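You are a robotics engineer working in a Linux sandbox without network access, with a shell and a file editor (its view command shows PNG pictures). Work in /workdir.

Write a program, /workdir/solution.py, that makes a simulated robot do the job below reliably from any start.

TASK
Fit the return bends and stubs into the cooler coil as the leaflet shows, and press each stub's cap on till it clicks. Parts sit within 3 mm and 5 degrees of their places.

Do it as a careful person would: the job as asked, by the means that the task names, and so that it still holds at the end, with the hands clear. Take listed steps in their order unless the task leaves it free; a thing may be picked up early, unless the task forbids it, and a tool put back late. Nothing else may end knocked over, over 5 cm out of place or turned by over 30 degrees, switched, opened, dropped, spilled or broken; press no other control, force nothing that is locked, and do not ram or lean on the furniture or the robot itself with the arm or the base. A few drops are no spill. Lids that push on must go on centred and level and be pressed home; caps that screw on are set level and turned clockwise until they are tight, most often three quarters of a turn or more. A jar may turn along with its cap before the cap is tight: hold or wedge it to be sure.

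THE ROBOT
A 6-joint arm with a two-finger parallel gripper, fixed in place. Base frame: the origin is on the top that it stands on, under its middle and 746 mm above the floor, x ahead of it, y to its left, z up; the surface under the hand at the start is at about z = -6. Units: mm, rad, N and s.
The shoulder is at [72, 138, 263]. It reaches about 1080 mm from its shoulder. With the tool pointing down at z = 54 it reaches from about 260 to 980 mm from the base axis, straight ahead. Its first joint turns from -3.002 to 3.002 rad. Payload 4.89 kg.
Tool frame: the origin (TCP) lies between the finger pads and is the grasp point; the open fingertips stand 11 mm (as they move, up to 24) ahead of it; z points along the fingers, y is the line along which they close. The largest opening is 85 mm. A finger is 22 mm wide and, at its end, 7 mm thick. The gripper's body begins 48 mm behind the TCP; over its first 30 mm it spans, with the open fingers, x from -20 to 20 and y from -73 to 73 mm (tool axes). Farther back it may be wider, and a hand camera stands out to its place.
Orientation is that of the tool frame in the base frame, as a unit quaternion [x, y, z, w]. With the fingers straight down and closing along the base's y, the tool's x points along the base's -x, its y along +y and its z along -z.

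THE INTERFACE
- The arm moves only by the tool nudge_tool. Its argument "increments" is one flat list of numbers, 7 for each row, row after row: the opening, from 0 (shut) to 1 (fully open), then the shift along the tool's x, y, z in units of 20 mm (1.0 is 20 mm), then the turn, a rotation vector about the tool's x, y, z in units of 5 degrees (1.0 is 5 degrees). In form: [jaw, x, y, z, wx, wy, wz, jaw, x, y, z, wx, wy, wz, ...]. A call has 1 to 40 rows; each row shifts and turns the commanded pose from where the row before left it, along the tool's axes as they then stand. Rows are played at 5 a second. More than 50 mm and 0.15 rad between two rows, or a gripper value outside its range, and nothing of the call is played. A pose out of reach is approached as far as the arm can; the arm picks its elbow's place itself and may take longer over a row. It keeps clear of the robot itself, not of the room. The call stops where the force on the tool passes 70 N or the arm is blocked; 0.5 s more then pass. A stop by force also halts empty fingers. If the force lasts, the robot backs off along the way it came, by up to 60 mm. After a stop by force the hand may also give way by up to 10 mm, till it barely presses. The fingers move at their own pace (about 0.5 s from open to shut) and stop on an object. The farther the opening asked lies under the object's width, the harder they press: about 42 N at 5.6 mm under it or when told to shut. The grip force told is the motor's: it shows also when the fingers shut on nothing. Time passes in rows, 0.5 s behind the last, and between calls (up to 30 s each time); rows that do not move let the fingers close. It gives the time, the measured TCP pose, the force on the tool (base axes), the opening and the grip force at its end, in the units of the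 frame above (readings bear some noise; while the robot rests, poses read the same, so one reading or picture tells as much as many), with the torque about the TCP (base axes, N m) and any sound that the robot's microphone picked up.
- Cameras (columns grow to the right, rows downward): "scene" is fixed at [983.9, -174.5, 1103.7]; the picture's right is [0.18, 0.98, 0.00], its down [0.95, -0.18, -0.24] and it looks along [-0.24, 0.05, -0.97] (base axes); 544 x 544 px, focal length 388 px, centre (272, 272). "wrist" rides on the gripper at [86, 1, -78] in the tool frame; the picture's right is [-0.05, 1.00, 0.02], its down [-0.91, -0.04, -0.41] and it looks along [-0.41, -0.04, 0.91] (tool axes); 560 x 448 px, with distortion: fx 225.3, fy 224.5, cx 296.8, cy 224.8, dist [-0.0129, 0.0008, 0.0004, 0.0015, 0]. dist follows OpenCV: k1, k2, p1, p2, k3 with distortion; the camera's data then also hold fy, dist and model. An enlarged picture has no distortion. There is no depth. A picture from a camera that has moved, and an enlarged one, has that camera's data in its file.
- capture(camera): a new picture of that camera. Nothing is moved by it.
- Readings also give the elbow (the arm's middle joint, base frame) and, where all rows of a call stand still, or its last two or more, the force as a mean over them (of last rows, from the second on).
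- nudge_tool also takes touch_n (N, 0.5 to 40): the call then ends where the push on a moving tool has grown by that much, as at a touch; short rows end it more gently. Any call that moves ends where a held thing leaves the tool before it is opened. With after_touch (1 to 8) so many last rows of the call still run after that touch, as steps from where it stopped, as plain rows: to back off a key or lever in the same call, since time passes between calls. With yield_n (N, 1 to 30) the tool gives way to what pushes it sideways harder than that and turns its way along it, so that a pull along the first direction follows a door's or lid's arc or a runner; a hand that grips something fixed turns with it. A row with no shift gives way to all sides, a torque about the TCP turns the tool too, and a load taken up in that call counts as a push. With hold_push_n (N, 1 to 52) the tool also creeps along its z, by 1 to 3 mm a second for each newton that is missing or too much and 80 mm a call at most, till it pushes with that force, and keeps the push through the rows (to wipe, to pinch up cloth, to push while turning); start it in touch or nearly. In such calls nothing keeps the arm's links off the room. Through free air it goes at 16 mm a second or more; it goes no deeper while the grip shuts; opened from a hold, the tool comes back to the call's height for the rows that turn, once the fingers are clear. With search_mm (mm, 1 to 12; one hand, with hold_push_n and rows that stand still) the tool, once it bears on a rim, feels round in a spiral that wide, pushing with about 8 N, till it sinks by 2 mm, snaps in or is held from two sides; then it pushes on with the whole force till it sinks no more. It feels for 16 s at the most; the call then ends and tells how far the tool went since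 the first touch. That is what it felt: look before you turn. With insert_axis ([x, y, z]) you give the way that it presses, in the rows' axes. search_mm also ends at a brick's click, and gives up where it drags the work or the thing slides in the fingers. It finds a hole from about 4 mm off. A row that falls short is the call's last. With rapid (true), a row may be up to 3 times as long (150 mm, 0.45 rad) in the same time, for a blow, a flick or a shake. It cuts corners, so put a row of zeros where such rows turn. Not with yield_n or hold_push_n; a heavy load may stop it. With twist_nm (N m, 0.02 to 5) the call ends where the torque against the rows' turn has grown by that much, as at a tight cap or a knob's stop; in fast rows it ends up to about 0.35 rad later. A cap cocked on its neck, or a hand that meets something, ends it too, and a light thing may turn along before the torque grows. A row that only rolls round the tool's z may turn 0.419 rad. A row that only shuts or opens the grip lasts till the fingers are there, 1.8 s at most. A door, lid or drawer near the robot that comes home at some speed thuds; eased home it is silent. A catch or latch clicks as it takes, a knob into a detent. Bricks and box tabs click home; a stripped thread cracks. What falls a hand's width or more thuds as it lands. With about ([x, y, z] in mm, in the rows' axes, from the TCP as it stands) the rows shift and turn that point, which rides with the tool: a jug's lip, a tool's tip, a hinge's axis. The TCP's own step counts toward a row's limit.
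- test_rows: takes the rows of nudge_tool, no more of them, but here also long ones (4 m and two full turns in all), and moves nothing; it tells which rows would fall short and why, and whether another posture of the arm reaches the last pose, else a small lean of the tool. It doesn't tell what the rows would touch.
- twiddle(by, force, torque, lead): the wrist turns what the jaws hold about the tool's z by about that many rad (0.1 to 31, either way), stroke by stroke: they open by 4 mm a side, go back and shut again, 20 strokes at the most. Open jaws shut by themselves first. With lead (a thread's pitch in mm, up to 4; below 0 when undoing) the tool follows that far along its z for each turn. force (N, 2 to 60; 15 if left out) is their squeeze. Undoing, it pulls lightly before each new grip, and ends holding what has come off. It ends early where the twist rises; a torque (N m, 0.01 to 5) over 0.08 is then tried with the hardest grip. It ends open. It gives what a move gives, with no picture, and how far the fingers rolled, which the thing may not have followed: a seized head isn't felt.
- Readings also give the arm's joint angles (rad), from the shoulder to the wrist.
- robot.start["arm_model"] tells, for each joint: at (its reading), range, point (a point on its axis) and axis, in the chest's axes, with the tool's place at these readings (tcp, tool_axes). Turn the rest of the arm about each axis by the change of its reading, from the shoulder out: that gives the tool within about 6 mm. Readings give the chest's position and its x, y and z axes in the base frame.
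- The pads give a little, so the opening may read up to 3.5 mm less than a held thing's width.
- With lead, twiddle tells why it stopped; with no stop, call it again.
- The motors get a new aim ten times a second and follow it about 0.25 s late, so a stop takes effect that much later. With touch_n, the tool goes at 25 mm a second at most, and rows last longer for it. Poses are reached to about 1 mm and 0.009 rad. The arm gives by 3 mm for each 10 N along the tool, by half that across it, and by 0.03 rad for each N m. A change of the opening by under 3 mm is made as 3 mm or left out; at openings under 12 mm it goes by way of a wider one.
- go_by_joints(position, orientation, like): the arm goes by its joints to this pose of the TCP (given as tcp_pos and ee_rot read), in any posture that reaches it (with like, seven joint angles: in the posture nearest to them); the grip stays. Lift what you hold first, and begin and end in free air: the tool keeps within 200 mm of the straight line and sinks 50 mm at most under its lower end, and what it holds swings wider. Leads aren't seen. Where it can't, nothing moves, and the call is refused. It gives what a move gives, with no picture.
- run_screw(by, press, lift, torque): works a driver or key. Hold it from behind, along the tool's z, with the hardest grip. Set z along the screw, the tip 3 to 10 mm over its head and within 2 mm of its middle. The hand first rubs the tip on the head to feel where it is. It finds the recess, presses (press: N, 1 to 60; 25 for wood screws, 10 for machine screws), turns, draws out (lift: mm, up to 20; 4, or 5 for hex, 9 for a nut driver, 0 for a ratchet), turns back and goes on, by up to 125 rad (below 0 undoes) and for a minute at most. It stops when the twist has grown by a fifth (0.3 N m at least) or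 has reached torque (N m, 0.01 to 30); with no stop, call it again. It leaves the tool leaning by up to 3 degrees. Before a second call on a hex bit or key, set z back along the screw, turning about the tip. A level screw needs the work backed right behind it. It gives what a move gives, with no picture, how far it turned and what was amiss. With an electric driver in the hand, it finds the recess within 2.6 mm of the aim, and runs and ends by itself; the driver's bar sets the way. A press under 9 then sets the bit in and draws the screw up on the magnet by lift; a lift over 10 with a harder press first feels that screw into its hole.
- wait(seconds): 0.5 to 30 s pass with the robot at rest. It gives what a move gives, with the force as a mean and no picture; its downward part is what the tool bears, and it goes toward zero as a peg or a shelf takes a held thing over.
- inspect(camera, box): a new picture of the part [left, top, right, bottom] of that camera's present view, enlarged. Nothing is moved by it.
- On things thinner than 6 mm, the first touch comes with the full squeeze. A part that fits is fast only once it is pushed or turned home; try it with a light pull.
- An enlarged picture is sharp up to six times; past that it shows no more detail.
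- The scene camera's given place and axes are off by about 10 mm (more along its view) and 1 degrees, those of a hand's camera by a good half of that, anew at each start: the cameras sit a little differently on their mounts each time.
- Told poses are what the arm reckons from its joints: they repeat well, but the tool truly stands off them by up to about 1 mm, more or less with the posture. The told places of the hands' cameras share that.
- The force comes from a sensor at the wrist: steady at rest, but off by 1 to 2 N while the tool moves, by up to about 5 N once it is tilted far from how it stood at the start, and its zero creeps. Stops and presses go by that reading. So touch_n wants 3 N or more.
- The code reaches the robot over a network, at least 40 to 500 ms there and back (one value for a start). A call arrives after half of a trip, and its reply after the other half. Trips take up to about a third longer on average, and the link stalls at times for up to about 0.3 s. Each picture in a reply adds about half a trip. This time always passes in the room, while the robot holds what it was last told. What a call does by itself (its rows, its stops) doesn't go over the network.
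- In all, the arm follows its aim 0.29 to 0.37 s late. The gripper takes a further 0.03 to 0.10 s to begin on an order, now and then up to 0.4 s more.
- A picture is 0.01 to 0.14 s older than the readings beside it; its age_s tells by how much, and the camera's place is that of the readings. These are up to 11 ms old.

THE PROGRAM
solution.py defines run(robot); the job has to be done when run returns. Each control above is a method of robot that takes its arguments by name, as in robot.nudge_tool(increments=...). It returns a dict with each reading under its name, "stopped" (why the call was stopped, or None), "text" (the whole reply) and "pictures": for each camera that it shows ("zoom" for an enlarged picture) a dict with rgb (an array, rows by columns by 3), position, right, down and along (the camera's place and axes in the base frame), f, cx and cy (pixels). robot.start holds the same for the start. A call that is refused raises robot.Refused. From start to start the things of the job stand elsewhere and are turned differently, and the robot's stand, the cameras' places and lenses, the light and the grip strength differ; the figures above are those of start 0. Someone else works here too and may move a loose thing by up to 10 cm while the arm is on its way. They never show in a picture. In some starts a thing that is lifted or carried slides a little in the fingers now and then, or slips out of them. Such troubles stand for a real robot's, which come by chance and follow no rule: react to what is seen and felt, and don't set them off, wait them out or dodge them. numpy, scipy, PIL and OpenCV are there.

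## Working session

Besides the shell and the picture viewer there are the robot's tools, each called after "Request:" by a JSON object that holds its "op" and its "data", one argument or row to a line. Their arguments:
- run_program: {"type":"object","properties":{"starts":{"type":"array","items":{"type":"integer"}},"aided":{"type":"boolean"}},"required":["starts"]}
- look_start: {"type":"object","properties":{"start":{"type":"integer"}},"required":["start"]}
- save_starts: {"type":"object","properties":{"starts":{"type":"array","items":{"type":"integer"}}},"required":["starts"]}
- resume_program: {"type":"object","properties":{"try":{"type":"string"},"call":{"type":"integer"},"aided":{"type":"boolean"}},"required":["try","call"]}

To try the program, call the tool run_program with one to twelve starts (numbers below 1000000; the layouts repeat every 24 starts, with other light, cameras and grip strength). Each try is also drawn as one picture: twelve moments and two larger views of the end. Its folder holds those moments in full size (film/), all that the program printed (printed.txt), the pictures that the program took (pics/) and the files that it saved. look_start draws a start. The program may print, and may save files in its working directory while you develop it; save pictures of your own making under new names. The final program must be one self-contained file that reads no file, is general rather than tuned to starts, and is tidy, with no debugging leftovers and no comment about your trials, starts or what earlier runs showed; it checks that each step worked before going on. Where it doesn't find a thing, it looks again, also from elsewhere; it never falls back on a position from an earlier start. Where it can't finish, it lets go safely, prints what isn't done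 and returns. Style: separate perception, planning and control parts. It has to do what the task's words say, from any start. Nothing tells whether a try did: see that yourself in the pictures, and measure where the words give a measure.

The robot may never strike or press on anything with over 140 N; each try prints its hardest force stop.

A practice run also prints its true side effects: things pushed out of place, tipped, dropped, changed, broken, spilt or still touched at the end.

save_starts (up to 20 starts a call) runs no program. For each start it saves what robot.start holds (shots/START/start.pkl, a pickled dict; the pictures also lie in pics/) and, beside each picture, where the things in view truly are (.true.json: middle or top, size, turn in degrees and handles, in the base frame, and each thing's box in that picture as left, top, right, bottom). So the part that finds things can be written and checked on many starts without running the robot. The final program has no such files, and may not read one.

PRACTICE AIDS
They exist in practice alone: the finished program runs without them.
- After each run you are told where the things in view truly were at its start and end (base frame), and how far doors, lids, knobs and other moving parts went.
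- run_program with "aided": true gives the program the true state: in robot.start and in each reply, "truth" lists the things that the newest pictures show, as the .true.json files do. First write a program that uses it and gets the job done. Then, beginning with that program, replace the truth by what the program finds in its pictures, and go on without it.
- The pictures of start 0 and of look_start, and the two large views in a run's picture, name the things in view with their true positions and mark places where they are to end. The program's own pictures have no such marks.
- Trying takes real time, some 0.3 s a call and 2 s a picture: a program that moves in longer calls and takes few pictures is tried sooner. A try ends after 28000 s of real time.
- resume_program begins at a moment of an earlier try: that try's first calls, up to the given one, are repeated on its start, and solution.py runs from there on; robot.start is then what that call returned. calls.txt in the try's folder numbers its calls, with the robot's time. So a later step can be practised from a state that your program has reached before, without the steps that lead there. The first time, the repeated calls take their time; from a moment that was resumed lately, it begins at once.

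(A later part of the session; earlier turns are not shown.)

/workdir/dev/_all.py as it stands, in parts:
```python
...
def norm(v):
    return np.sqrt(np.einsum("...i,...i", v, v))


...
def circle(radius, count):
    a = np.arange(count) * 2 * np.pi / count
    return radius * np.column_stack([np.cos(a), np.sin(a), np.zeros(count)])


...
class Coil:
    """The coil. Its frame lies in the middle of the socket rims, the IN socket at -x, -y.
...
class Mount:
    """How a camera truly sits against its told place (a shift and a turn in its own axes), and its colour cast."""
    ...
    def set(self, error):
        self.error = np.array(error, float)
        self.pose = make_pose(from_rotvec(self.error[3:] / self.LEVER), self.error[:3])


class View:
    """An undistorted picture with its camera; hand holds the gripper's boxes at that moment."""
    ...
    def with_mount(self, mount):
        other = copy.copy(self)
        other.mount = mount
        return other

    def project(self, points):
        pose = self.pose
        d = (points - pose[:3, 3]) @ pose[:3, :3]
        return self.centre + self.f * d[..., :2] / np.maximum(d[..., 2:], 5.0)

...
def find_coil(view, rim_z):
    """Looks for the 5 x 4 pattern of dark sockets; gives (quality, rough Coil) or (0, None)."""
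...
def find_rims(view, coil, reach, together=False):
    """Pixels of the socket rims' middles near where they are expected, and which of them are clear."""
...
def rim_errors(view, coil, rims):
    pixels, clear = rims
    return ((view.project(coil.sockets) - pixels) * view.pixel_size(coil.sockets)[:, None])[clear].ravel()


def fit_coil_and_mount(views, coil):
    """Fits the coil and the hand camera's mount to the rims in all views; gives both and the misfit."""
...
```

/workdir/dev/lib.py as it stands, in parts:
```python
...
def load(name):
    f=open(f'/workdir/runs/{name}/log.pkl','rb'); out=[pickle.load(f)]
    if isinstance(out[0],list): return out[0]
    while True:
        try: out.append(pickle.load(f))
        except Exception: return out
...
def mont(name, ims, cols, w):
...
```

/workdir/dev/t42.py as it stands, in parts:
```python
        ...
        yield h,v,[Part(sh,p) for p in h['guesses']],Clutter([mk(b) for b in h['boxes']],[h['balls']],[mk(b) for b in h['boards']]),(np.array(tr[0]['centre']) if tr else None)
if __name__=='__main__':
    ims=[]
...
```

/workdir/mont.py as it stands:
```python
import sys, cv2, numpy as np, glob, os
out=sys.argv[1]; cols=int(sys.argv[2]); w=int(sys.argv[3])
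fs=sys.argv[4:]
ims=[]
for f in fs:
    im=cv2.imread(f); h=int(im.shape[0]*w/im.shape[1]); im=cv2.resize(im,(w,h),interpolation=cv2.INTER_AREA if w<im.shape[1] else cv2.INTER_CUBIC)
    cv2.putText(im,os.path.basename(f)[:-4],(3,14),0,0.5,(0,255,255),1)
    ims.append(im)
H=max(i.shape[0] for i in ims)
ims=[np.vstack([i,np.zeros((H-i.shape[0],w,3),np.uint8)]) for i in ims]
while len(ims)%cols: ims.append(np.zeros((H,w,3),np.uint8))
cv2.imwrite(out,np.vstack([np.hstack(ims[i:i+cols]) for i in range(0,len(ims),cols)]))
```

Request:
{"op": "run_program", "data": {
  "starts": [172,173,174,175,176,177,178,179,180,181,182,183]
}}

```text
start 172: the program ran to its end; ended at 1019 s after 656 calls; force stops 0; side effects: none; picture: runs/032_start172/film.png
truly, at the start (base frame, mm): long return bend middle [437.0, -140.0, 24.0], turned 59.0 degrees; short return bend middle [881.0, -402.0, 27.0], turned 92.0 degrees; short return bend middle [896.0, -510.0, 24.0], turned -79.0 degrees; short return bend middle [686.0, -366.0, 24.0], turned -90.0 degrees; long return bend middle [368.0, 10.0, 24.0], turned 39.0 degrees; short return bend middle [957.0, -232.0, 24.0], turned 144.0 degrees; short return bend middle [849.0, -128.0, 24.0], turned -104.0 degrees; short return bend middle [795.0, -378.0, 29.0], turned 27.0 degrees; long return bend middle [423.0, 307.0, 24.0], turned 86.0 degrees; short copper stub middle [353.0, 181.0, 27.0], turned -82.0 degrees; long copper stub middle [447.0, 173.0, 46.0], turned 139.0 degrees; red stub cap middle [509.0, -196.0, 6.0], turned -43.0 degrees; blue stub cap middle [373.0, -179.0, 6.0], turned 144.0 degrees; coil leaflet middle [436.0, -423.0, 125.0], turned 126.0 degrees; die set leaflet middle [64.0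, -556.0, 125.0], turned -20.0 degrees
truly, at the end (base frame, mm): long return bend middle [661.0, -121.0, 104.0], turned 175.0 degrees; short return bend middle [584.0, -30.0, 104.0], turned -140.0 degrees; short return bend middle [544.0, -94.0, 104.0], turned -50.0 degrees; short return bend middle [707.0, -177.0, 104.0], turned 40.0 degrees; long return bend middle [667.0, -54.0, 104.0], turned -95.0 degrees; short return bend middle [716.0, -76.0, 104.0], turned 130.0 degrees; short return bend middle [605.0, -168.0, 104.0], turned -49.0 degrees; short return bend middle [615.0, -67.0, 104.0], turned 40.0 degrees; long return bend middle [655.0, -189.0, 104.0], turned -95.0 degrees; short copper stub middle [762.0, -131.0, 106.0], turned -112.0 degrees; long copper stub middle [639.0, 16.0, 121.0], turned 124.0 degrees; red stub cap middle [762.0, -131.0, 131.0], turned -98.0 degrees; blue stub cap middle [639.0, 16.0, 160.0], turned -127.0 degrees
All parts are fitted.

start 173: the program ran to its end; ended at 1554 s after 861 calls; force stops 0; side effects: none; picture: runs/032_start173/film.png
truly, at the start (base frame, mm): long return bend middle [839.0, 84.0, 20.0], turned -82.0 degrees; short return bend middle [427.0, -322.0, 21.0], turned 110.0 degrees; short return bend middle [486.0, -288.0, 21.0], turned 107.0 degrees; short return bend middle [567.0, -592.0, 21.0], turned -148.0 degrees; long return bend middle [865.0, -125.0, 25.0], turned 130.0 degrees; short return bend middle [645.0, -521.0, 21.0], turned 58.0 degrees; short return bend middle [820.0, -329.0, 21.0], turned 62.0 degrees; short return bend middle [475.0, -648.0, 21.0], turned 13.0 degrees; long return bend middle [950.0, -151.0, 25.0], turned -94.0 degrees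; short copper stub middle [900.0, -233.0, 23.0], turned -106.0 degrees; long copper stub middle [970.0, -35.0, 42.0], turned 148.0 degrees; red stub cap middle [668.0, -109.0, 2.0], turned 160.0 degrees; blue stub cap middle [1056.0, 22.0, 2.0], turned 155.0 degrees; bend rack middle [509.0, -477.0, 3.0], turned 43.0 degrees
truly, at the end (base frame, mm): long return bend middle [686.0, -285.0, 99.0], turned -92.0 degrees; short return bend middle [707.0, -168.0, 99.0], turned -137.0 degrees; short return bend middle [634.0, -333.0, 99.0], turned 133.0 degrees; short return bend middle [773.0, -204.0, 99.0], turned 133.0 degrees; long return bend middle [619.0, -282.0, 99.0], turned 178.0 degrees; short return bend middle [735.0, -337.0, 99.0], turned -137.0 degrees; short return bend middle [637.0, -232.0, 99.0], turned -137.0 degrees; short return bend middle [739.0, -236.0, 99.0], turned -48.0 degrees; long return bend middle [753.0, -287.0, 99.0], turned -2.0 degrees; short copper stub middle [683.0, -386.0, 102.0], turned 177.0 degrees; long copper stub middle [822.0, -256.0, 116.0], turned 133.0 degrees; red stub cap middle [683.0, -386.0, 127.0], turned 176.0 degrees; blue stub cap middle [822.0, -256.0, 155.0], turned 124.0 degrees
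Looking again: the short bend slipped out of the fingers.
Looking again: the arm stopped on its way (stopped in row 30: the held thing left the tool; the commanded pose is now the measured one).
Looking again: the arm stopped on its way (stopped in row 33: the held thing left the tool; the commanded pose is now the measured one).
Looking again: the red cap is not where it was.
All parts are fitted.

start 174: the program ran to its end; ended at 1944 s after 1180 calls; force stops 0; side effects: none; picture: runs/032_start174/film.png
truly, at the start (base frame, mm): long return bend middle [951.0, 117.0, 18.0], turned -140.0 degrees; short return bend middle [483.0, -276.0, 18.0], turned 72.0 degrees; short return bend middle [359.0, -8.0, 18.0], turned 64.0 degrees; short return bend middle [480.0, -138.0, 23.0], turned 66.0 degrees; long return bend middle [730.0, 402.0, 18.0], turned 44.0 degrees; short return bend middle [265.0, -155.0, 21.0], turned 10.0 degrees; short return bend middle [509.0, 106.0, 18.0], turned 134.0 degrees; short return bend middle [334.0, -291.0, 18.0], turned -94.0 degrees; long return bend middle [992.0, 336.0, 18.0], turned 113.0 degrees; short copper stub middle [878.0, 241.0, 26.0], turned 154.0 degrees; long copper stub middle [850.0, 178.0, 40.0], turned -167.0 degrees; red stub cap middle [518.0, 164.0, 0.0], turned -43.0 degrees; blue stub cap middle [735.0, 345.0, 0.0], turned 126.0 degrees; coil leaflet middle [396.0, 291.0, 132.0], turned 28.0 degrees
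truly, at the end (base frame, mm): long return bend middle [679.0, 8.0, 95.0], turned 176.0 degrees; short return bend middle [637.0, 126.0, 95.0], turned -139.0 degrees; short return bend middle [566.0, 65.0, 95.0], turned 41.0 degrees; short return bend middle [665.0, 58.0, 95.0], turned -49.0 degrees; long return bend middle [547.0, 16.0, 95.0], turned -4.0 degrees; short return bend middle [658.0, -40.0, 95.0], turned -138.0 degrees; short return bend middle [560.0, -34.0, 95.0], turned 131.0 degrees; short return bend middle [700.0, 89.0, 95.0], turned -49.0 degrees; long return bend middle [613.0, 12.0, 95.0], turned 86.0 degrees; short copper stub middle [606.0, -86.0, 98.0], turned 78.0 degrees; long copper stub middle [746.0, 37.0, 112.0], turned 161.0 degrees; red stub cap middle [606.0, -86.0, 122.0], turned -72.0 degrees; blue stub cap middle [746.0, 37.0, 150.0], turned -31.0 degrees
Looking again: the long bend slipped out of the fingers.
Looking again: the short bend slipped out of the fingers.
Looking again: the arm stopped on its way (stopped in row 19: the held thing left the tool; the commanded pose is now the measured one).
Looking again: the red cap is not where it was.
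Looking again: the arm stopped on its way (stopped in row 9: the held thing left the tool; the commanded pose is now the measured one).
Looking again: the blue cap is not where it was.
Looking again: the arm stopped on its way (stopped in row 38: the held thing left the tool; the commanded pose is now the measured one).
Looking again: the blue cap does not go in.
Looking again: the blue cap does not go in.
All parts are fitted.

start 175: the program ran to its end; ended at 1190 s after 729 calls; force stops 0; side effects: none; picture: runs/032_start175/film.png
truly, at the start (base frame, mm): long return bend middle [484.0, 39.0, 17.0], turned 43.0 degrees; short return bend middle [222.0, -322.0, 17.0], turned -63.0 degrees; short return bend middle [198.0, -177.0, 17.0], turned 147.0 degrees; short return bend middle [668.0, -179.0, 17.0], turned 17.0 degrees; long return bend middle [989.0, 193.0, 17.0], turned -76.0 degrees; short return bend middle [344.0, -75.0, 17.0], turned 60.0 degrees; short return bend middle [401.0, 21.0, 17.0], turned 124.0 degrees; short return bend middle [320.0, -35.0, 17.0], turned 50.0 degrees; long return bend middle [571.0, 141.0, 17.0], turned 166.0 degrees; short copper stub middle [870.0, 326.0, 20.0], turned -44.0 degrees; long copper stub middle [864.0, 113.0, 39.0], turned -161.0 degrees; red stub cap middle [636.0, 182.0, -1.0], turned 132.0 degrees; blue stub cap middle [502.0, 100.0, -1.0], turned -64.0 degrees; coil leaflet middle [343.0, 213.0, 129.0], turned 49.0 degrees; bend rack middle [789.0, 127.0, 0.0], turned 6.0 degrees
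truly, at the end (base frame, mm): long return bend middle [506.0, -75.0, 95.0], turned -6.0 degrees; short return bend middle [664.0, -8.0, 95.0], turned -51.0 degrees; short return bend middle [617.0, -137.0, 95.0], turned 39.0 degrees; short return bend middle [518.0, -127.0, 95.0], turned -51.0 degrees; long return bend middle [573.0, -82.0, 95.0], turned -96.0 degrees; short return bend middle [601.0, 32.0, 95.0], turned 39.0 degrees; short return bend middle [628.0, -37.0, 95.0], turned 130.0 degrees; short return bend middle [528.0, -27.0, 95.0], turned 39.0 degrees; long return bend middle [639.0, -88.0, 95.0], turned 174.0 degrees; long copper stub middle [709.0, -62.0, 112.0], turned -179.0 degrees; red stub cap middle [563.0, -181.0, 122.0], turned 103.0 degrees; blue stub cap middle [709.0, -62.0, 150.0], turned -80.0 degrees
All parts are fitted.

start 176: the program ran to its end; ended at 310 s after 151 calls; force stops 0; side effects: none; picture: runs/032_start176/film.png
truly, at the start (base frame, mm): long return bend middle [570.0, -511.0, 25.0], turned 56.0 degrees; short return bend middle [-123.0, -625.0, 25.0], turned -100.0 degrees; short return bend middle [156.0, -475.0, 25.0], turned -68.0 degrees; short return bend middle [307.0, -780.0, 25.0], turned 27.0 degrees; long return bend middle [575.0, -730.0, 30.0], turned -54.0 degrees; short return bend middle [43.0, -489.0, 25.0], turned 22.0 degrees; short return bend middle [57.0, -790.0, 25.0], turned -165.0 degrees; short return bend middle [-14.0, -464.0, 25.0], turned 86.0 degrees; long return bend middle [485.0, -736.0, 25.0], turned -114.0 degrees; short copper stub middle [802.0, -668.0, 28.0], turned 92.0 degrees; long copper stub middle [697.0, -695.0, 47.0], turned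 135.0 degrees; blue stub cap middle [329.0, -526.0, 7.0], turned 171.0 degrees; die set leaflet middle [353.0, 100.0, 131.0], turned 146.0 degrees
truly, at the end (base frame, mm): long return bend middle [570.0, -511.0, 25.0], turned 56.0 degrees; short return bend middle [-123.0, -625.0, 25.0], turned -100.0 degrees; short return bend middle [156.0, -475.0, 25.0], turned -68.0 degrees; short return bend middle [307.0, -780.0, 25.0], turned 27.0 degrees; long return bend middle [575.0, -730.0, 30.0], turned -54.0 degrees; short return bend middle [43.0, -489.0, 25.0], turned 22.0 degrees; short return bend middle [57.0, -790.0, 25.0], turned -165.0 degrees; short return bend middle [-14.0, -464.0, 25.0], turned 86.0 degrees; long return bend middle [485.0, -736.0, 25.0], turned -114.0 degrees; short copper stub middle [802.0, -668.0, 28.0], turned 92.0 degrees; long copper stub middle [697.0, -695.0, 47.0], turned 135.0 degrees; blue stub cap middle [329.0, -526.0, 7.0], turned 171.0 degrees
Given up: the coil's sockets can't be measured.
Not fitted: all parts

start 177: the program ran to its end; ended at 1140 s after 720 calls; force stops 0; side effects: none; picture: runs/032_start177/film.png
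truly, at the start (base frame, mm): long return bend middle [693.0, -467.0, 30.0], turned -176.0 degrees; short return bend middle [390.0, -216.0, 27.0], turned -2.0 degrees; short return bend middle [295.0, -272.0, 27.0], turned 172.0 degrees; short return bend middle [327.0, -200.0, 27.0], turned -88.0 degrees; long return bend middle [823.0, -166.0, 27.0], turned -6.0 degrees; short return bend middle [326.0, -517.0, 32.0], turned 179.0 degrees; short return bend middle [401.0, -526.0, 27.0], turned -130.0 degrees; short return bend middle [64.0, -409.0, 27.0], turned 96.0 degrees; long return bend middle [732.0, -242.0, 27.0], turned 39.0 degrees; short copper stub middle [795.0, -279.0, 29.0], turned -133.0 degrees; long copper stub middle [877.0, -415.0, 49.0], turned 84.0 degrees; red stub cap middle [617.0, -228.0, 7.0], turned -11.0 degrees; blue stub cap middle [592.0, -167.0, 7.0], turned -12.0 degrees; bend rack middle [238.0, -420.0, 8.0], turned 3.0 degrees
truly, at the end (base frame, mm): long return bend middle [536.0, -435.0, 109.0], turned 136.0 degrees; short return bend middle [583.0, -310.0, 109.0], turned 1.0 degrees; short return bend middle [610.0, -384.0, 109.0], turned 92.0 degrees; short return bend middle [487.0, -461.0, 109.0], turned 1.0 degrees; long return bend middle [486.0, -387.0, 109.0], turned -134.0 degrees; short return bend middle [560.0, -385.0, 109.0], turned 91.0 degrees; short return bend middle [412.0, -389.0, 109.0], turned -89.0 degrees; short return bend middle [484.0, -313.0, 109.0], turned -179.0 degrees; long return bend middle [435.0, -339.0, 109.0], turned -44.0 degrees; short copper stub middle [414.0, -463.0, 111.0], turned -164.0 degrees; long copper stub middle [612.0, -458.0, 126.0], turned 84.0 degrees; red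 stub cap middle [414.0, -463.0, 137.0], turned 18.0 degrees; blue stub cap middle [612.0, -458.0, 167.0], turned -87.0 degrees
All parts are fitted.

start 178: the program ran to its end; ended at 1206 s after 758 calls; force stops 0; side effects: none; picture: runs/032_start178/film.png
truly, at the start (base frame, mm): long return bend middle [438.0, 32.0, 18.0], turned 13.0 degrees; short return bend middle [898.0, -145.0, 18.0], turned -46.0 degrees; short return bend middle [718.0, -339.0, 21.0], turned 55.0 degrees; short return bend middle [811.0, -516.0, 18.0], turned 48.0 degrees; long return bend middle [456.0, -91.0, 18.0], turned -16.0 degrees; short return bend middle [682.0, -253.0, 18.0], turned 45.0 degrees; short return bend middle [674.0, 53.0, 18.0], turned 174.0 degrees; short return bend middle [595.0, -281.0, 18.0], turned 33.0 degrees; long return bend middle [289.0, -28.0, 18.0], turned 98.0 degrees; short copper stub middle [572.0, 118.0, 20.0], turned 18.0 degrees; long copper stub middle [365.0, 229.0, 39.0], turned -120.0 degrees; red stub cap middle [485.0, -193.0, 0.0], turned 9.0 degrees; blue stub cap middle [524.0, -252.0, 0.0], turned -121.0 degrees; bend rack middle [414.0, 180.0, 0.0], turned 135.0 degrees; coil leaflet middle [365.0, -349.0, 126.0], turned 134.0 degrees
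truly, at the end (base frame, mm): long return bend middle [638.0, -166.0, 95.0], turned -92.0 degrees; short return bend middle [688.0, -151.0, 95.0], turned 43.0 degrees; short return bend middle [592.0, -49.0, 95.0], turned -137.0 degrees; short return bend middle [560.0, -15.0, 95.0], turned -137.0 degrees; long return bend middle [640.0, -100.0, 95.0], turned -2.0 degrees; short return bend middle [691.0, -52.0, 95.0], turned -46.0 degrees; short return bend middle [589.0, -148.0, 95.0], turned 133.0 degrees; short return bend middle [525.0, -80.0, 95.0], turned -47.0 degrees; long return bend middle [642.0, -34.0, 95.0], turned 89.0 degrees; short copper stub middle [739.0, -103.0, 98.0], turned 3.0 degrees; long copper stub middle [611.0, 33.0, 112.0], turned -150.0 degrees; red stub cap middle [739.0, -103.0, 122.0], turned -21.0 degrees; blue stub cap middle [611.0, 33.0, 150.0], turned -137.0 degrees
All parts are fitted.

start 179: the program ran to its end; ended at 1025 s after 694 calls; force stops 0; side effects: none; picture: runs/032_start179/film.png
truly, at the start (base frame, mm): long return bend middle [403.0, -114.0, 29.0], turned 119.0 degrees; short return bend middle [310.0, 115.0, 24.0], turned 9.0 degrees; short return bend middle [824.0, 271.0, 29.0], turned 126.0 degrees; short return bend middle [856.0, 436.0, 27.0], turned 30.0 degrees; long return bend middle [456.0, 280.0, 24.0], turned -100.0 degrees; short return bend middle [375.0, 95.0, 24.0], turned 51.0 degrees; short return bend middle [578.0, -90.0, 24.0], turned -121.0 degrees; short return bend middle [285.0, -14.0, 24.0], turned -13.0 degrees; long return bend middle [401.0, -4.0, 27.0], turned -65.0 degrees; short copper stub middle [639.0, 437.0, 27.0], turned -79.0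 degrees; long copper stub middle [407.0, -62.0, 46.0], turned -152.0 degrees; red stub cap middle [682.0, 228.0, 6.0], turned -132.0 degrees; blue stub cap middle [535.0, 256.0, 6.0], turned 44.0 degrees; bend rack middle [391.0, -121.0, 6.0], turned 53.0 degrees
truly, at the end (base frame, mm): long return bend middle [557.0, 91.0, 104.0], turned 93.0 degrees; short return bend middle [504.0, 139.0, 104.0], turned 48.0 degrees; short return bend middle [637.0, 181.0, 104.0], turned 138.0 degrees; short return bend middle [606.0, 145.0, 104.0], turned -41.0 degrees; long return bend middle [490.0, 87.0, 104.0], turned -176.0 degrees; short return bend middle [567.0, 210.0, 104.0], turned 48.0 degrees; short return bend middle [510.0, 38.0, 104.0], turned 138.0 degrees; short return bend middle [611.0, 44.0, 104.0], turned 48.0 degrees; long return bend middle [625.0, 96.0, 104.0], turned 3.0 degrees; short copper stub middle [564.0, -10.0, 106.0], turned -124.0 degrees; long copper stub middle [691.0, 133.0, 121.0], turned -108.0 degrees; red stub cap middle [564.0, -10.0, 131.0], turned -12.0 degrees; blue stub cap middle [691.0, 133.0, 160.0], turned 88.0 degrees
All parts are fitted.

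start 180: the program ran to its end; ended at 1211 s after 692 calls; force stops 0; side effects: none; picture: runs/032_start180/film.png
truly, at the start (base frame, mm): long return bend middle [1071.0, -32.0, 23.0], turned 44.0 degrees; short return bend middle [361.0, -593.0, 23.0], turned 65.0 degrees; short return bend middle [560.0, -593.0, 23.0], turned 28.0 degrees; short return bend middle [509.0, -378.0, 28.0], turned 48.0 degrees; long return bend middle [931.0, -144.0, 28.0], turned -37.0 degrees; short return bend middle [393.0, -271.0, 23.0], turned -68.0 degrees; short return bend middle [563.0, -443.0, 28.0], turned 51.0 degrees; short return bend middle [490.0, -512.0, 28.0], turned 53.0 degrees; long return bend middle [915.0, -220.0, 28.0], turned -124.0 degrees; short copper stub middle [822.0, -364.0, 25.0], turned -165.0 degrees; long copper stub middle [967.0, -96.0, 45.0], turned 138.0 degrees; red stub cap middle [877.0, -283.0, 5.0], turned 127.0 degrees; blue stub cap middle [645.0, -126.0, 5.0], turned 32.0 degrees; coil leaflet middle [570.0, 20.0, 135.0], turned 48.0 degrees
truly, at the end (base frame, mm): long return bend middle [614.0, -299.0, 101.0], turned 174.0 degrees; short return bend middle [636.0, -251.0, 101.0], turned -141.0 degrees; short return bend middle [771.0, -231.0, 101.0], turned -51.0 degrees; short return bend middle [735.0, -261.0, 101.0], turned -51.0 degrees; long return bend middle [747.0, -312.0, 101.0], turned -6.0 degrees; short return bend middle [725.0, -360.0, 101.0], turned 39.0 degrees; short return bend middle [625.0, -350.0, 101.0], turned 129.0 degrees; short return bend middle [708.0, -192.0, 101.0], turned -141.0 degrees; long return bend middle [680.0, -306.0, 101.0], turned 84.0 degrees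; short copper stub middle [670.0, -405.0, 103.0], turned 30.0 degrees; long copper stub middle [816.0, -286.0, 118.0], turned 127.0 degrees; red stub cap middle [670.0, -405.0, 128.0], turned -127.0 degrees; blue stub cap middle [816.0, -286.0, 156.0], turned 58.0 degrees
Looking again: the long bend slipped out of the fingers.
All parts are fitted.

start 181: the program ran to its end; ended at 1212 s after 702 calls; force stops 0; side effects: none; picture: runs/032_start181/film.png
truly, at the start (base frame, mm): long return bend middle [887.0, 249.0, 21.0], turned 179.0 degrees; short return bend middle [689.0, -402.0, 21.0], turned -105.0 degrees; short return bend middle [312.0, -381.0, 21.0], turned -35.0 degrees; short return bend middle [567.0, -236.0, 24.0], turned -1.0 degrees; long return bend middle [702.0, 63.0, 21.0], turned -54.0 degrees; short return bend middle [465.0, -516.0, 21.0], turned -31.0 degrees; short return bend middle [521.0, -569.0, 21.0], turned -92.0 degrees; short return bend middle [477.0, -189.0, 21.0], turned 26.0 degrees; long return bend middle [1067.0, -6.0, 21.0], turned -128.0 degrees; short copper stub middle [683.0, 11.0, 24.0], turned 165.0 degrees; long copper stub middle [982.0, 96.0, 43.0], turned 82.0 degrees; red stub cap middle [528.0, -127.0, 3.0], turned -135.0 degrees; blue stub cap middle [776.0, 118.0, 3.0], turned -170.0 degrees; coil leaflet middle [488.0, 105.0, 138.0], turned 50.0 degrees; die set leaflet middle [163.0, 415.0, 138.0], turned -135.0 degrees
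truly, at the end (base frame, mm): long return bend middle [713.0, -168.0, 101.0], turned 91.0 degrees; short return bend middle [763.0, -117.0, 101.0], turned -44.0 degrees; short return bend middle [764.0, -219.0, 101.0], turned 46.0 degrees; short return bend middle [663.0, -220.0, 101.0], turned -44.0 degrees; long return bend middle [780.0, -167.0, 101.0], turned 1.0 degrees; short return bend middle [728.0, -50.0, 101.0], turned 46.0 degrees; short return bend middle [796.0, -83.0, 101.0], turned -44.0 degrees; short return bend middle [661.0, -118.0, 101.0], turned 46.0 degrees; long return bend middle [645.0, -170.0, 101.0], turned -179.0 degrees; short copper stub middle [714.0, -270.0, 103.0], turned 165.0 degrees; long copper stub middle [848.0, -133.0, 117.0], turned 51.0 degrees; red stub cap middle [714.0, -270.0, 128.0], turned -136.0 degrees; blue stub cap middle [848.0, -133.0, 157.0], turned 175.0 degrees
All parts are fitted.

start 182: the program ran to its end; ended at 1550 s after 1012 calls; force stops 0; side effects: none; picture: runs/032_start182/film.png
truly, at the start (base frame, mm): long return bend middle [1050.0, 18.0, 21.0], turned -131.0 degrees; short return bend middle [633.0, -500.0, 23.0], turned -159.0 degrees; short return bend middle [499.0, -319.0, 21.0], turned -131.0 degrees; short return bend middle [422.0, -642.0, 21.0], turned -99.0 degrees; long return bend middle [615.0, -191.0, 21.0], turned 170.0 degrees; short return bend middle [593.0, -421.0, 21.0], turned -26.0 degrees; short return bend middle [515.0, -688.0, 21.0], turned 44.0 degrees; short return bend middle [336.0, -484.0, 21.0], turned -99.0 degrees; long return bend middle [825.0, -78.0, 21.0], turned -163.0 degrees; short copper stub middle [880.0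, -147.0, 28.0], turned 27.0 degrees; long copper stub middle [1007.0, -112.0, 42.0], turned 68.0 degrees; blue stub cap middle [797.0, -14.0, 2.0], turned -91.0 degrees; die set leaflet middle [257.0, 255.0, 133.0], turned -143.0 degrees
truly, at the end (base frame, mm): long return bend middle [635.0, -336.0, 98.0], turned -3.0 degrees; short return bend middle [754.0, -292.0, 98.0], turned 132.0 degrees; short return bend middle [789.0, -261.0, 98.0], turned -49.0 degrees; short return bend middle [749.0, -391.0, 98.0], turned 42.0 degrees; long return bend middle [768.0, -342.0, 98.0], turned 177.0 degrees; short return bend middle [649.0, -386.0, 98.0], turned -48.0 degrees; short return bend middle [724.0, -224.0, 98.0], turned -138.0 degrees; short return bend middle [655.0, -286.0, 98.0], turned 42.0 degrees; long return bend middle [702.0, -339.0, 98.0], turned 87.0 degrees; short copper stub middle [697.0, -438.0, 101.0], turned -74.0 degrees; long copper stub middle [836.0, -313.0, 115.0], turned -7.0 degrees; red stub cap middle [697.0, -438.0, 125.0], turned -150.0 degrees; blue stub cap middle [836.0, -313.0, 153.0], turned -137.0 degrees
Looking again: the arm stopped on its way (stopped in row 26: the held thing left the tool; the commanded pose is now the measured one).
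Looking again: the arm stopped on its way (stopped in row 11: the held thing left the tool; the commanded pose is now the measured one).
The red cap does not click: turning its stub over.
All parts are fitted.

start 183: the program ran to its end; ended at 2097 s after 1124 calls; force stops 0; side effects: none; picture: runs/032_start183/film.png
truly, at the start (base frame, mm): long return bend middle [800.0, 202.0, 17.0], turned -135.0 degrees; short return bend middle [295.0, -439.0, 17.0], turned -9.0 degrees; short return bend middle [466.0, -249.0, 17.0], turned -42.0 degrees; short return bend middle [522.0, -381.0, 22.0], turned -135.0 degrees; long return bend middle [1108.0, 29.0, 17.0], turned -40.0 degrees; short return bend middle [528.0, -187.0, 17.0], turned 67.0 degrees; short return bend middle [780.0, -324.0, 17.0], turned -15.0 degrees; short return bend middle [360.0, -283.0, 17.0], turned 43.0 degrees; long return bend middle [1077.0, -59.0, 17.0], turned -155.0 degrees; short copper stub middle [926.0, 163.0, 19.0], turned -28.0 degrees; long copper stub middle [945.0, 1.0, 38.0], turned 170.0 degrees; red stub cap middle [571.0, -130.0, -1.0], turned -177.0 degrees; blue stub cap middle [808.0, 73.0, -1.0], turned -23.0 degrees; coil leaflet middle [435.0, -15.0, 125.0], turned 48.0 degrees; die set leaflet middle [174.0, 345.0, 125.0], turned -162.0 degrees
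truly, at the end (base frame, mm): long return bend middle [627.0, -214.0, 94.0], turned 178.0 degrees; short return bend middle [777.0, -138.0, 94.0], turned 133.0 degrees; short return bend middle [645.0, -166.0, 94.0], turned -137.0 degrees; short return bend middle [739.0, -268.0, 94.0], turned 43.0 degrees; long return bend middle [693.0, -217.0, 94.0], turned -92.0 degrees; short return bend middle [743.0, -170.0, 94.0], turned 133.0 degrees; short return bend middle [642.0, -264.0, 94.0], turned -47.0 degrees; short return bend middle [713.0, -103.0, 94.0], turned -137.0 degrees; long return bend middle [758.0, -219.0, 94.0], turned 178.0 degrees; short copper stub middle [689.0, -315.0, 96.0], turned -164.0 degrees; long copper stub middle [825.0, -189.0, 110.0], turned -30.0 degrees; red stub cap middle [689.0, -315.0, 120.0], turned -170.0 degrees; blue stub cap middle [825.0, -189.0, 148.0], turned -53.0 degrees
Looking again: the arm stopped on its way (stopped in row 9: the held thing left the tool; the commanded pose is now the measured one).
Looking again: the short bend slipped out of the fingers.
Looking again: the short bend slipped out of the fingers.
Looking again: the arm stopped on its way (stopped in row 27: the held thing left the tool; the commanded pose is now the measured one).
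Looking again: the arm stopped on its way (stopped in row 20: the held thing left the tool; the commanded pose is now the measured one).
Looking again: the arm stopped on its way (stopped in row 15: the held thing left the tool; the commanded pose is now the measured one).
Looking again: the arm stopped on its way (stopped in row 6: the held thing left the tool; the commanded pose is now the measured one).
Looking again: the arm stopped on its way (stopped in row 24: the held thing left the tool; the commanded pose is now the measured one).
The red cap does not click: turning its stub over.
All parts are fitted.
```

```bash
cd /workdir; cp solution.py dev/final_032.py; ls runs/032_start176/pics/*zoom.png | wc -l; python3 mont.py v/a176.png 8 160 runs/032_start176/pics/*zoom.png; sed -n 1,215p dev/src/20_view.py | sed -n '1,50p;88,215p'; cat runs/032_start176/pics/$(ls runs/032_start176/pics | grep zoom.json | sed -n 4p) | tr -d ' \n' | cut -c1-700
```

```text
47
# ======================================================================================
# Perception
# ======================================================================================


class Mount:
    """How a camera truly sits against its told place (a shift and a turn in its own axes), and its colour cast."""

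    LEVER = 200.0

    def __init__(self, error=(0, 0, 0, 0, 0, 0)):
        self.set(error)
        self.cast = np.zeros(3, np.float32)

    def set(self, error):
        self.error = np.array(error, float)
        self.pose = make_pose(from_rotvec(self.error[3:] / self.LEVER), self.error[:3])


class View:
    """An undistorted picture with its camera; hand holds the gripper's boxes at that moment."""

    COLOURS = {"copper": (0.8, -0.6, -0.2), "red": (1.0, -1.5, 0.5), "blue": (-0.7, -0.3, 1.0)}
    TINTED = 0.26

    def __init__(self, picture, mount, hand=()):
        self.rgb = np.asarray(picture["rgb"], np.float32)
        axes = np.column_stack([picture["right"], picture["down"], picture["along"]])
        self.told = make_pose(Rotation.from_matrix(axes).as_matrix(), picture["position"])
        self.mount, self.hand = mount, hand
        self.f = float(picture["f"])
        self.centre = np.array([picture["cx"], picture["cy"]]) - 0.5
        self.size = np.array(self.rgb.shape[1::-1])
        self.tints = {}

    @property
    def pose(self):
        return self.told @ self.mount.pose

    @property
    def eye(self):
        return self.pose[:3, 3]

    def with_mount(self, mount):
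        other = copy.copy(self)
        other.mount = mount
        return other

    def project(self, points):
        pose = self.pose


# ---------------------------------------------------------------- the coil

def find_coil(view, rim_z):
    """Looks for the 5 x 4 pattern of dark sockets; gives (quality, rough Coil) or (0, None)."""
    cell = 3.0
    xs, ys = np.arange(-200, 1150, cell), np.arange(-1050, 1050, cell)
    plane = level_grid(xs, ys, rim_z - 7)
    green = view.log_channel(1)
    flat = view.sample(green, plane, float(np.median(green)))
    dark = cv2.GaussianBlur(flat, (0, 0), 16 / cell) - cv2.GaussianBlur(flat, (0, 0), 7.5 / cell)
    peaks = (dark == ndimage.maximum_filter(dark, 7)) & (dark > 0.03)
    if peaks.sum() < 12:
        return 0.0, None
    spots = plane[peaks][:, :2] @ [1, 1j]
    nearness = np.exp(-(ndimage.distance_transform_edt(~peaks) * cell / 7) ** 2)

    def near(z):
        return sample_pixels(nearness, np.stack([(z.imag - ys[0]) / cell, (z.real - xs[0]) / cell], -1))

    grid = Coil.GRID[:, :2] @ [1, 1j]
    gaps = np.concatenate([grid + 0.5, grid + 0.5j, grid + 0.5 + 0.5j])
    a, b = spots[cKDTree(plane[peaks]).query_pairs(3 * 58, output_type="ndarray")].T
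    wide = np.abs(a - b) > 3 * 41
    if not wide.any():
        return 0.0, None
    steps = np.tile((b - a)[wide] / 3j, 5)
    middles = np.tile((a + b)[wide] / 2, 5) + steps * np.repeat(np.arange(-2, 3), wide.sum())
    quality = (near(middles[:, None] + steps[:, None] * grid).mean(1)
               - near(middles[:, None] + steps[:, None] * gaps).mean(1))
    middle, step = middles[quality.argmax()], steps[quality.argmax()]
    for _ in range(2):
        offsets = np.abs((middle + step * grid)[:, None] - spots)
        hit = offsets.min(1) < 10
        if hit.sum() < 10:
            return 0.0, None
        middle, step = np.linalg.lstsq(np.column_stack([np.ones(hit.sum()), grid[hit]]),
                                       spots[offsets.argmin(1)[hit]], rcond=None)[0]
    coil = Coil(middle.real, middle.imag, rim_z, np.angle(step), abs(step))
    rings = coil.sockets[[Coil.INLET, Coil.OUTLET, -1 - Coil.INLET, -1 - Coil.OUTLET], None] + circle(13, 24) - 18 * UP
    redness = view.sample(view.log_channel(0) - view.log_channel(2), rings).mean(1)
    if redness @ [1, -1, -1, 1] < 0:
        coil = Coil(middle.real, middle.imag, rim_z, np.angle(-step), abs(step))
    return float(quality.max()), coil


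def peak_of(response):
    """Sub-cell place of a map's highest value, from the map's middle."""
    i, j = np.add(np.unravel_index(response[1:-1, 1:-1].argmax(), np.subtract(response.shape, 2)), 1)
    lines = response[i - 1:i + 2, j], response[i, j - 1:j + 2]
    fine = [np.clip((a - c) / min(2 * (a + c - 2 * b), -1e-9), -1, 1) for a, b, c in lines]
    return np.array([i, j]) + fine - np.subtract(response.shape, 1) / 2


def rim_responses(view, middles, radius, reach, blur, cell):
    """For each level rim, how well a dark mouth in a bright edge fits at each shift."""
    ring = np.arange(-int((radius + 3 * blur) / cell), int((radius + 3 * blur) / cell) + 1) * cell
    off = np.hypot(*np.meshgrid(ring, ring)) - radius
    template = (off * np.exp(-off ** 2 / (2 * blur ** 2)) / (off + radius + 0.01)).astype(np.float32)
    template /= np.abs(template).sum() / 2
    count = len(ring) // 2 + int(reach / cell)
    span = np.arange(-count, count + 1) * cell
    red = view.log_channel(0)
    responses = []
    for middle in middles:
        patch = view.sample(red, middle + level_grid(span, span, 0), float(red.mean()))
        patch = np.minimum(patch, np.percentile(patch, 60)).astype(np.float32)
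        responses.append(cv2.matchTemplate(patch, template, cv2.TM_CCORR))
    return np.array(responses)


def find_rims(view, coil, reach, together=False):
    """Pixels of the socket rims' middles near where they are expected, and which of them are clear."""
    cell, blur = (0.6, 1.3) if together else (0.25, 0.45)
    responses = rim_responses(view, coil.sockets, Coil.MOUTH_RADIUS * coil.scale, reach, blur, cell)
    if together:
        responses[:] = responses.mean(0)
    shifts = np.array([[*peak_of(r) * cell, 0] for r in responses])
    pixels = view.project(coil.sockets + shifts)
    strength = responses.max((1, 2))
    clear = view.contains(pixels, 20) & (together | (strength > max(0.08, 0.45 * np.median(strength))))
    return pixels, clear


def find_rims_afresh(view, coil):
    """Like find_rims, for a camera that may be off by more than half a pitch."""
    quality, seen = find_coil(view, coil.values[2])
    if quality < 0.55 or norm(seen.sockets - coil.sockets).max() > 80:
        return view.project(coil.sockets), np.zeros(len(Coil.GRID), bool)
    return find_rims(view, seen, 14, True)


def rim_errors(view, coil, rims):
    pixels, clear = rims
    return ((view.project(coil.sockets) - pixels) * view.pixel_size(coil.sockets)[:, None])[clear].ravel()


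def fit_coil_and_mount(views, coil):
    """Fits the coil and the hand camera's mount to the rims in all views; gives both and the misfit."""
    values = np.concatenate([coil.values, views[0].mount.error])
    for reach, together in ((None, True), (8, True), (4, False), (1.5, False)):
        start = values.copy()
        rims = [find_rims(v.with_mount(Mount(values[5:])), Coil(*values[:5]), reach, together) if reach
                else find_rims_afresh(v, coil) for v in views]

        def errors(x):
            mount, guess = Mount(x[5:]), Coil(*x[:5])
            return np.concatenate([rim_errors(v.with_mount(mount), guess, r) for v, r in zip(views, rims)])

        def with_prior(x):
            trust = 10.0 if together else 1.0
            return np.concatenate([errors(x), trust * x[5:] * np.repeat([0.03, 0.1], 3), 0.01 * (x - start)[:5]])

        values = least_squares(with_prior, values, loss="soft_l1", f_scale=1.0 if together else 0.25).x
    seen = sum(r[1].sum() for r in rims)
    misfit = np.percentile(np.abs(errors(values)), 80) if seen > 10 * len(views) else np.inf
    return Coil(*values[:5]), values[5:], misfit


def colour_cast(view, coil):
    """The camera's colour cast, from the grey plate between the sockets."""
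    grid = coil.sockets.reshape(Coil.ROWS, Coil.COLUMNS, 3) - Coil.SOCKET_HEIGHT * UP
    colours = view.log_colours()
    samples = np.stack([view.sample(colours[..., k], (grid[1:, 1:] + grid[:-1, :-1]) / 2) for k in range(3)], -1)
    return np.median(samples - samples[..., 1:2], (0, 1))


{"position":[326.1,32.6,621.4],"right":[0.7208,0.4086,-0.5598],"down":[0.6308,-0.0524,0.7741],"along":[0.287,-0.9113,-0.2955],"f":1088.9,"cx":241.2,"cy":792.3,"age_s":0.036}
```

View /workdir/v/a176.png

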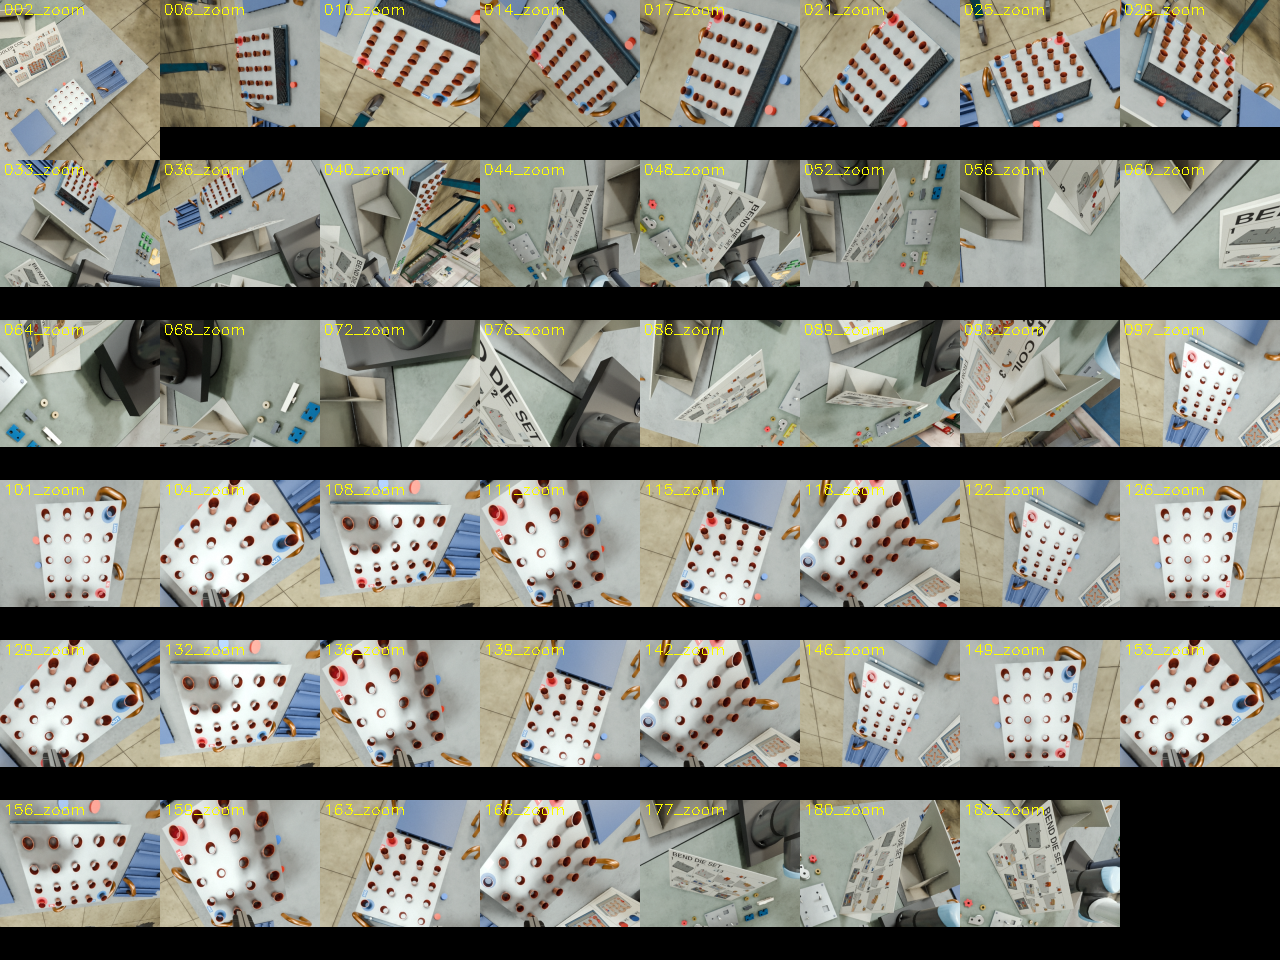

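```bash
cd /workdir/dev; cat > t44.py <<'EOF'
from lib import *
import json
def pics(run, mount, upto=80):
    out={}
    for p in sorted(glob.glob(f'/workdir/runs/{run}/pics/???_zoom.png'))[:upto]:
        d=json.load(open(p[:-3]+'json')); d['rgb']=cv2.imread(p)[...,::-1]; out[int(os.path.basename(p)[:3])]=View(d,mount)
    return out
if __name__=='__main__':
    m=Mount(); V=pics('032_start176',m); K=list(V)
    cal=[V[k] for k in K[1:8]]; q,c=find_coil(cal[0],89); coil,err,mis=fit_coil_and_mount(cal,c); print(q,coil.values,err,mis); m.set(err)
    for a in (97,122,146):
        i=K.index(a); cal=[V[k] for k in K[i:i+7]]; q,c=find_coil(cal[0],coil.values[2]); print(' rough',q,c.values)
        print(' afresh',[(round(f[0],2),f[1] and int(norm(f[1].sockets-c.sockets).max())) for f in (find_coil(v,c.values[2]) for v in cal)])
        c2,e2,mis=fit_coil_and_mount(cal,c); print(a,c2.values,e2,mis)
        vs=[v.with_mount(Mount(e2)) for v in cal]; R=[find_rims(v,c2,1.5) for v in vs]; print(' ',[(int(r[1].sum()),round(float(np.percentile(abs(rim_errors(v,c2,r)),80)),2) if r[1].any() else 0) for v,r in zip(vs,R)])
    ims=[]
    for v,r in zip(vs,R):
        im=v.rgb.astype(np.uint8).copy()
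        for s,p,ok in zip(c2.sockets,*r):
            cv2.polylines(im,[(v.project(s+circle(Coil.MOUTH_RADIUS*c2.scale,24))*8).astype(np.int32)],True,(0,255,0) if ok else (0,0,255),1,cv2.LINE_AA,3)
        ims.append(im)
    mont('t44',ims[1:4],3,430)
EOF
python t44.py
```

```text
0.9109808206558228 [ 344.59 -649.11   88.45    0.01   46.65] [-12.98   4.32  -3.97  -3.78  -0.63  -1.14] 0.23497926160348911
 rough 0.8917781114578247 [ 349.45 -650.25   88.45   -3.13   46.92]
 afresh [(0.89, 0), (0.83, 242), (0.72, 241), (0.92, 240), (0.72, 242), (0.78, 243), (0.83, 243)]
97 [ 306.3  -637.45  117.87   -3.12   38.82] [-10.29  -6.05  19.56   4.25   7.06  -0.37] inf
  [(19, 0.53), (1, 1.31), (1, 0.47), (1, 0.88), (0, 0), (14, 1.46), (4, 1.21)]
 rough 0.8757301568984985 [ 349.3  -650.55   88.45   -3.13   46.92]
 afresh [(0.88, 0), (0.83, 242), (0.74, 242), (0.92, 240), (0.7, 242), (0.79, 243), (0.83, 243)]
122 [ 306.97 -635.95  116.13   -3.12   38.72] [-10.63  -4.34  22.74   5.32   7.73  -0.04] inf
  [(19, 0.67), (0, 0), (1, 1.42), (8, 1.63), (1, 1.34), (15, 1.52), (4, 0.96)]
 rough 0.8873941898345947 [ 349.3  -650.1    88.45   -3.13   46.85]
 afresh [(0.89, 0), (0.84, 242), (0.74, 241), (0.92, 241), (0.73, 242), (0.78, 243), (0.82, 242)]
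146 [ 306.2  -636.89  117.61   -3.12   38.75] [-10.71  -6.37  19.89   3.86   6.97   0.85] inf
  [(19, 0.7), (1, 1.26), (1, 0.65), (3, 1.29), (1, 1.74), (14, 1.47), (3, 0.7)]
```

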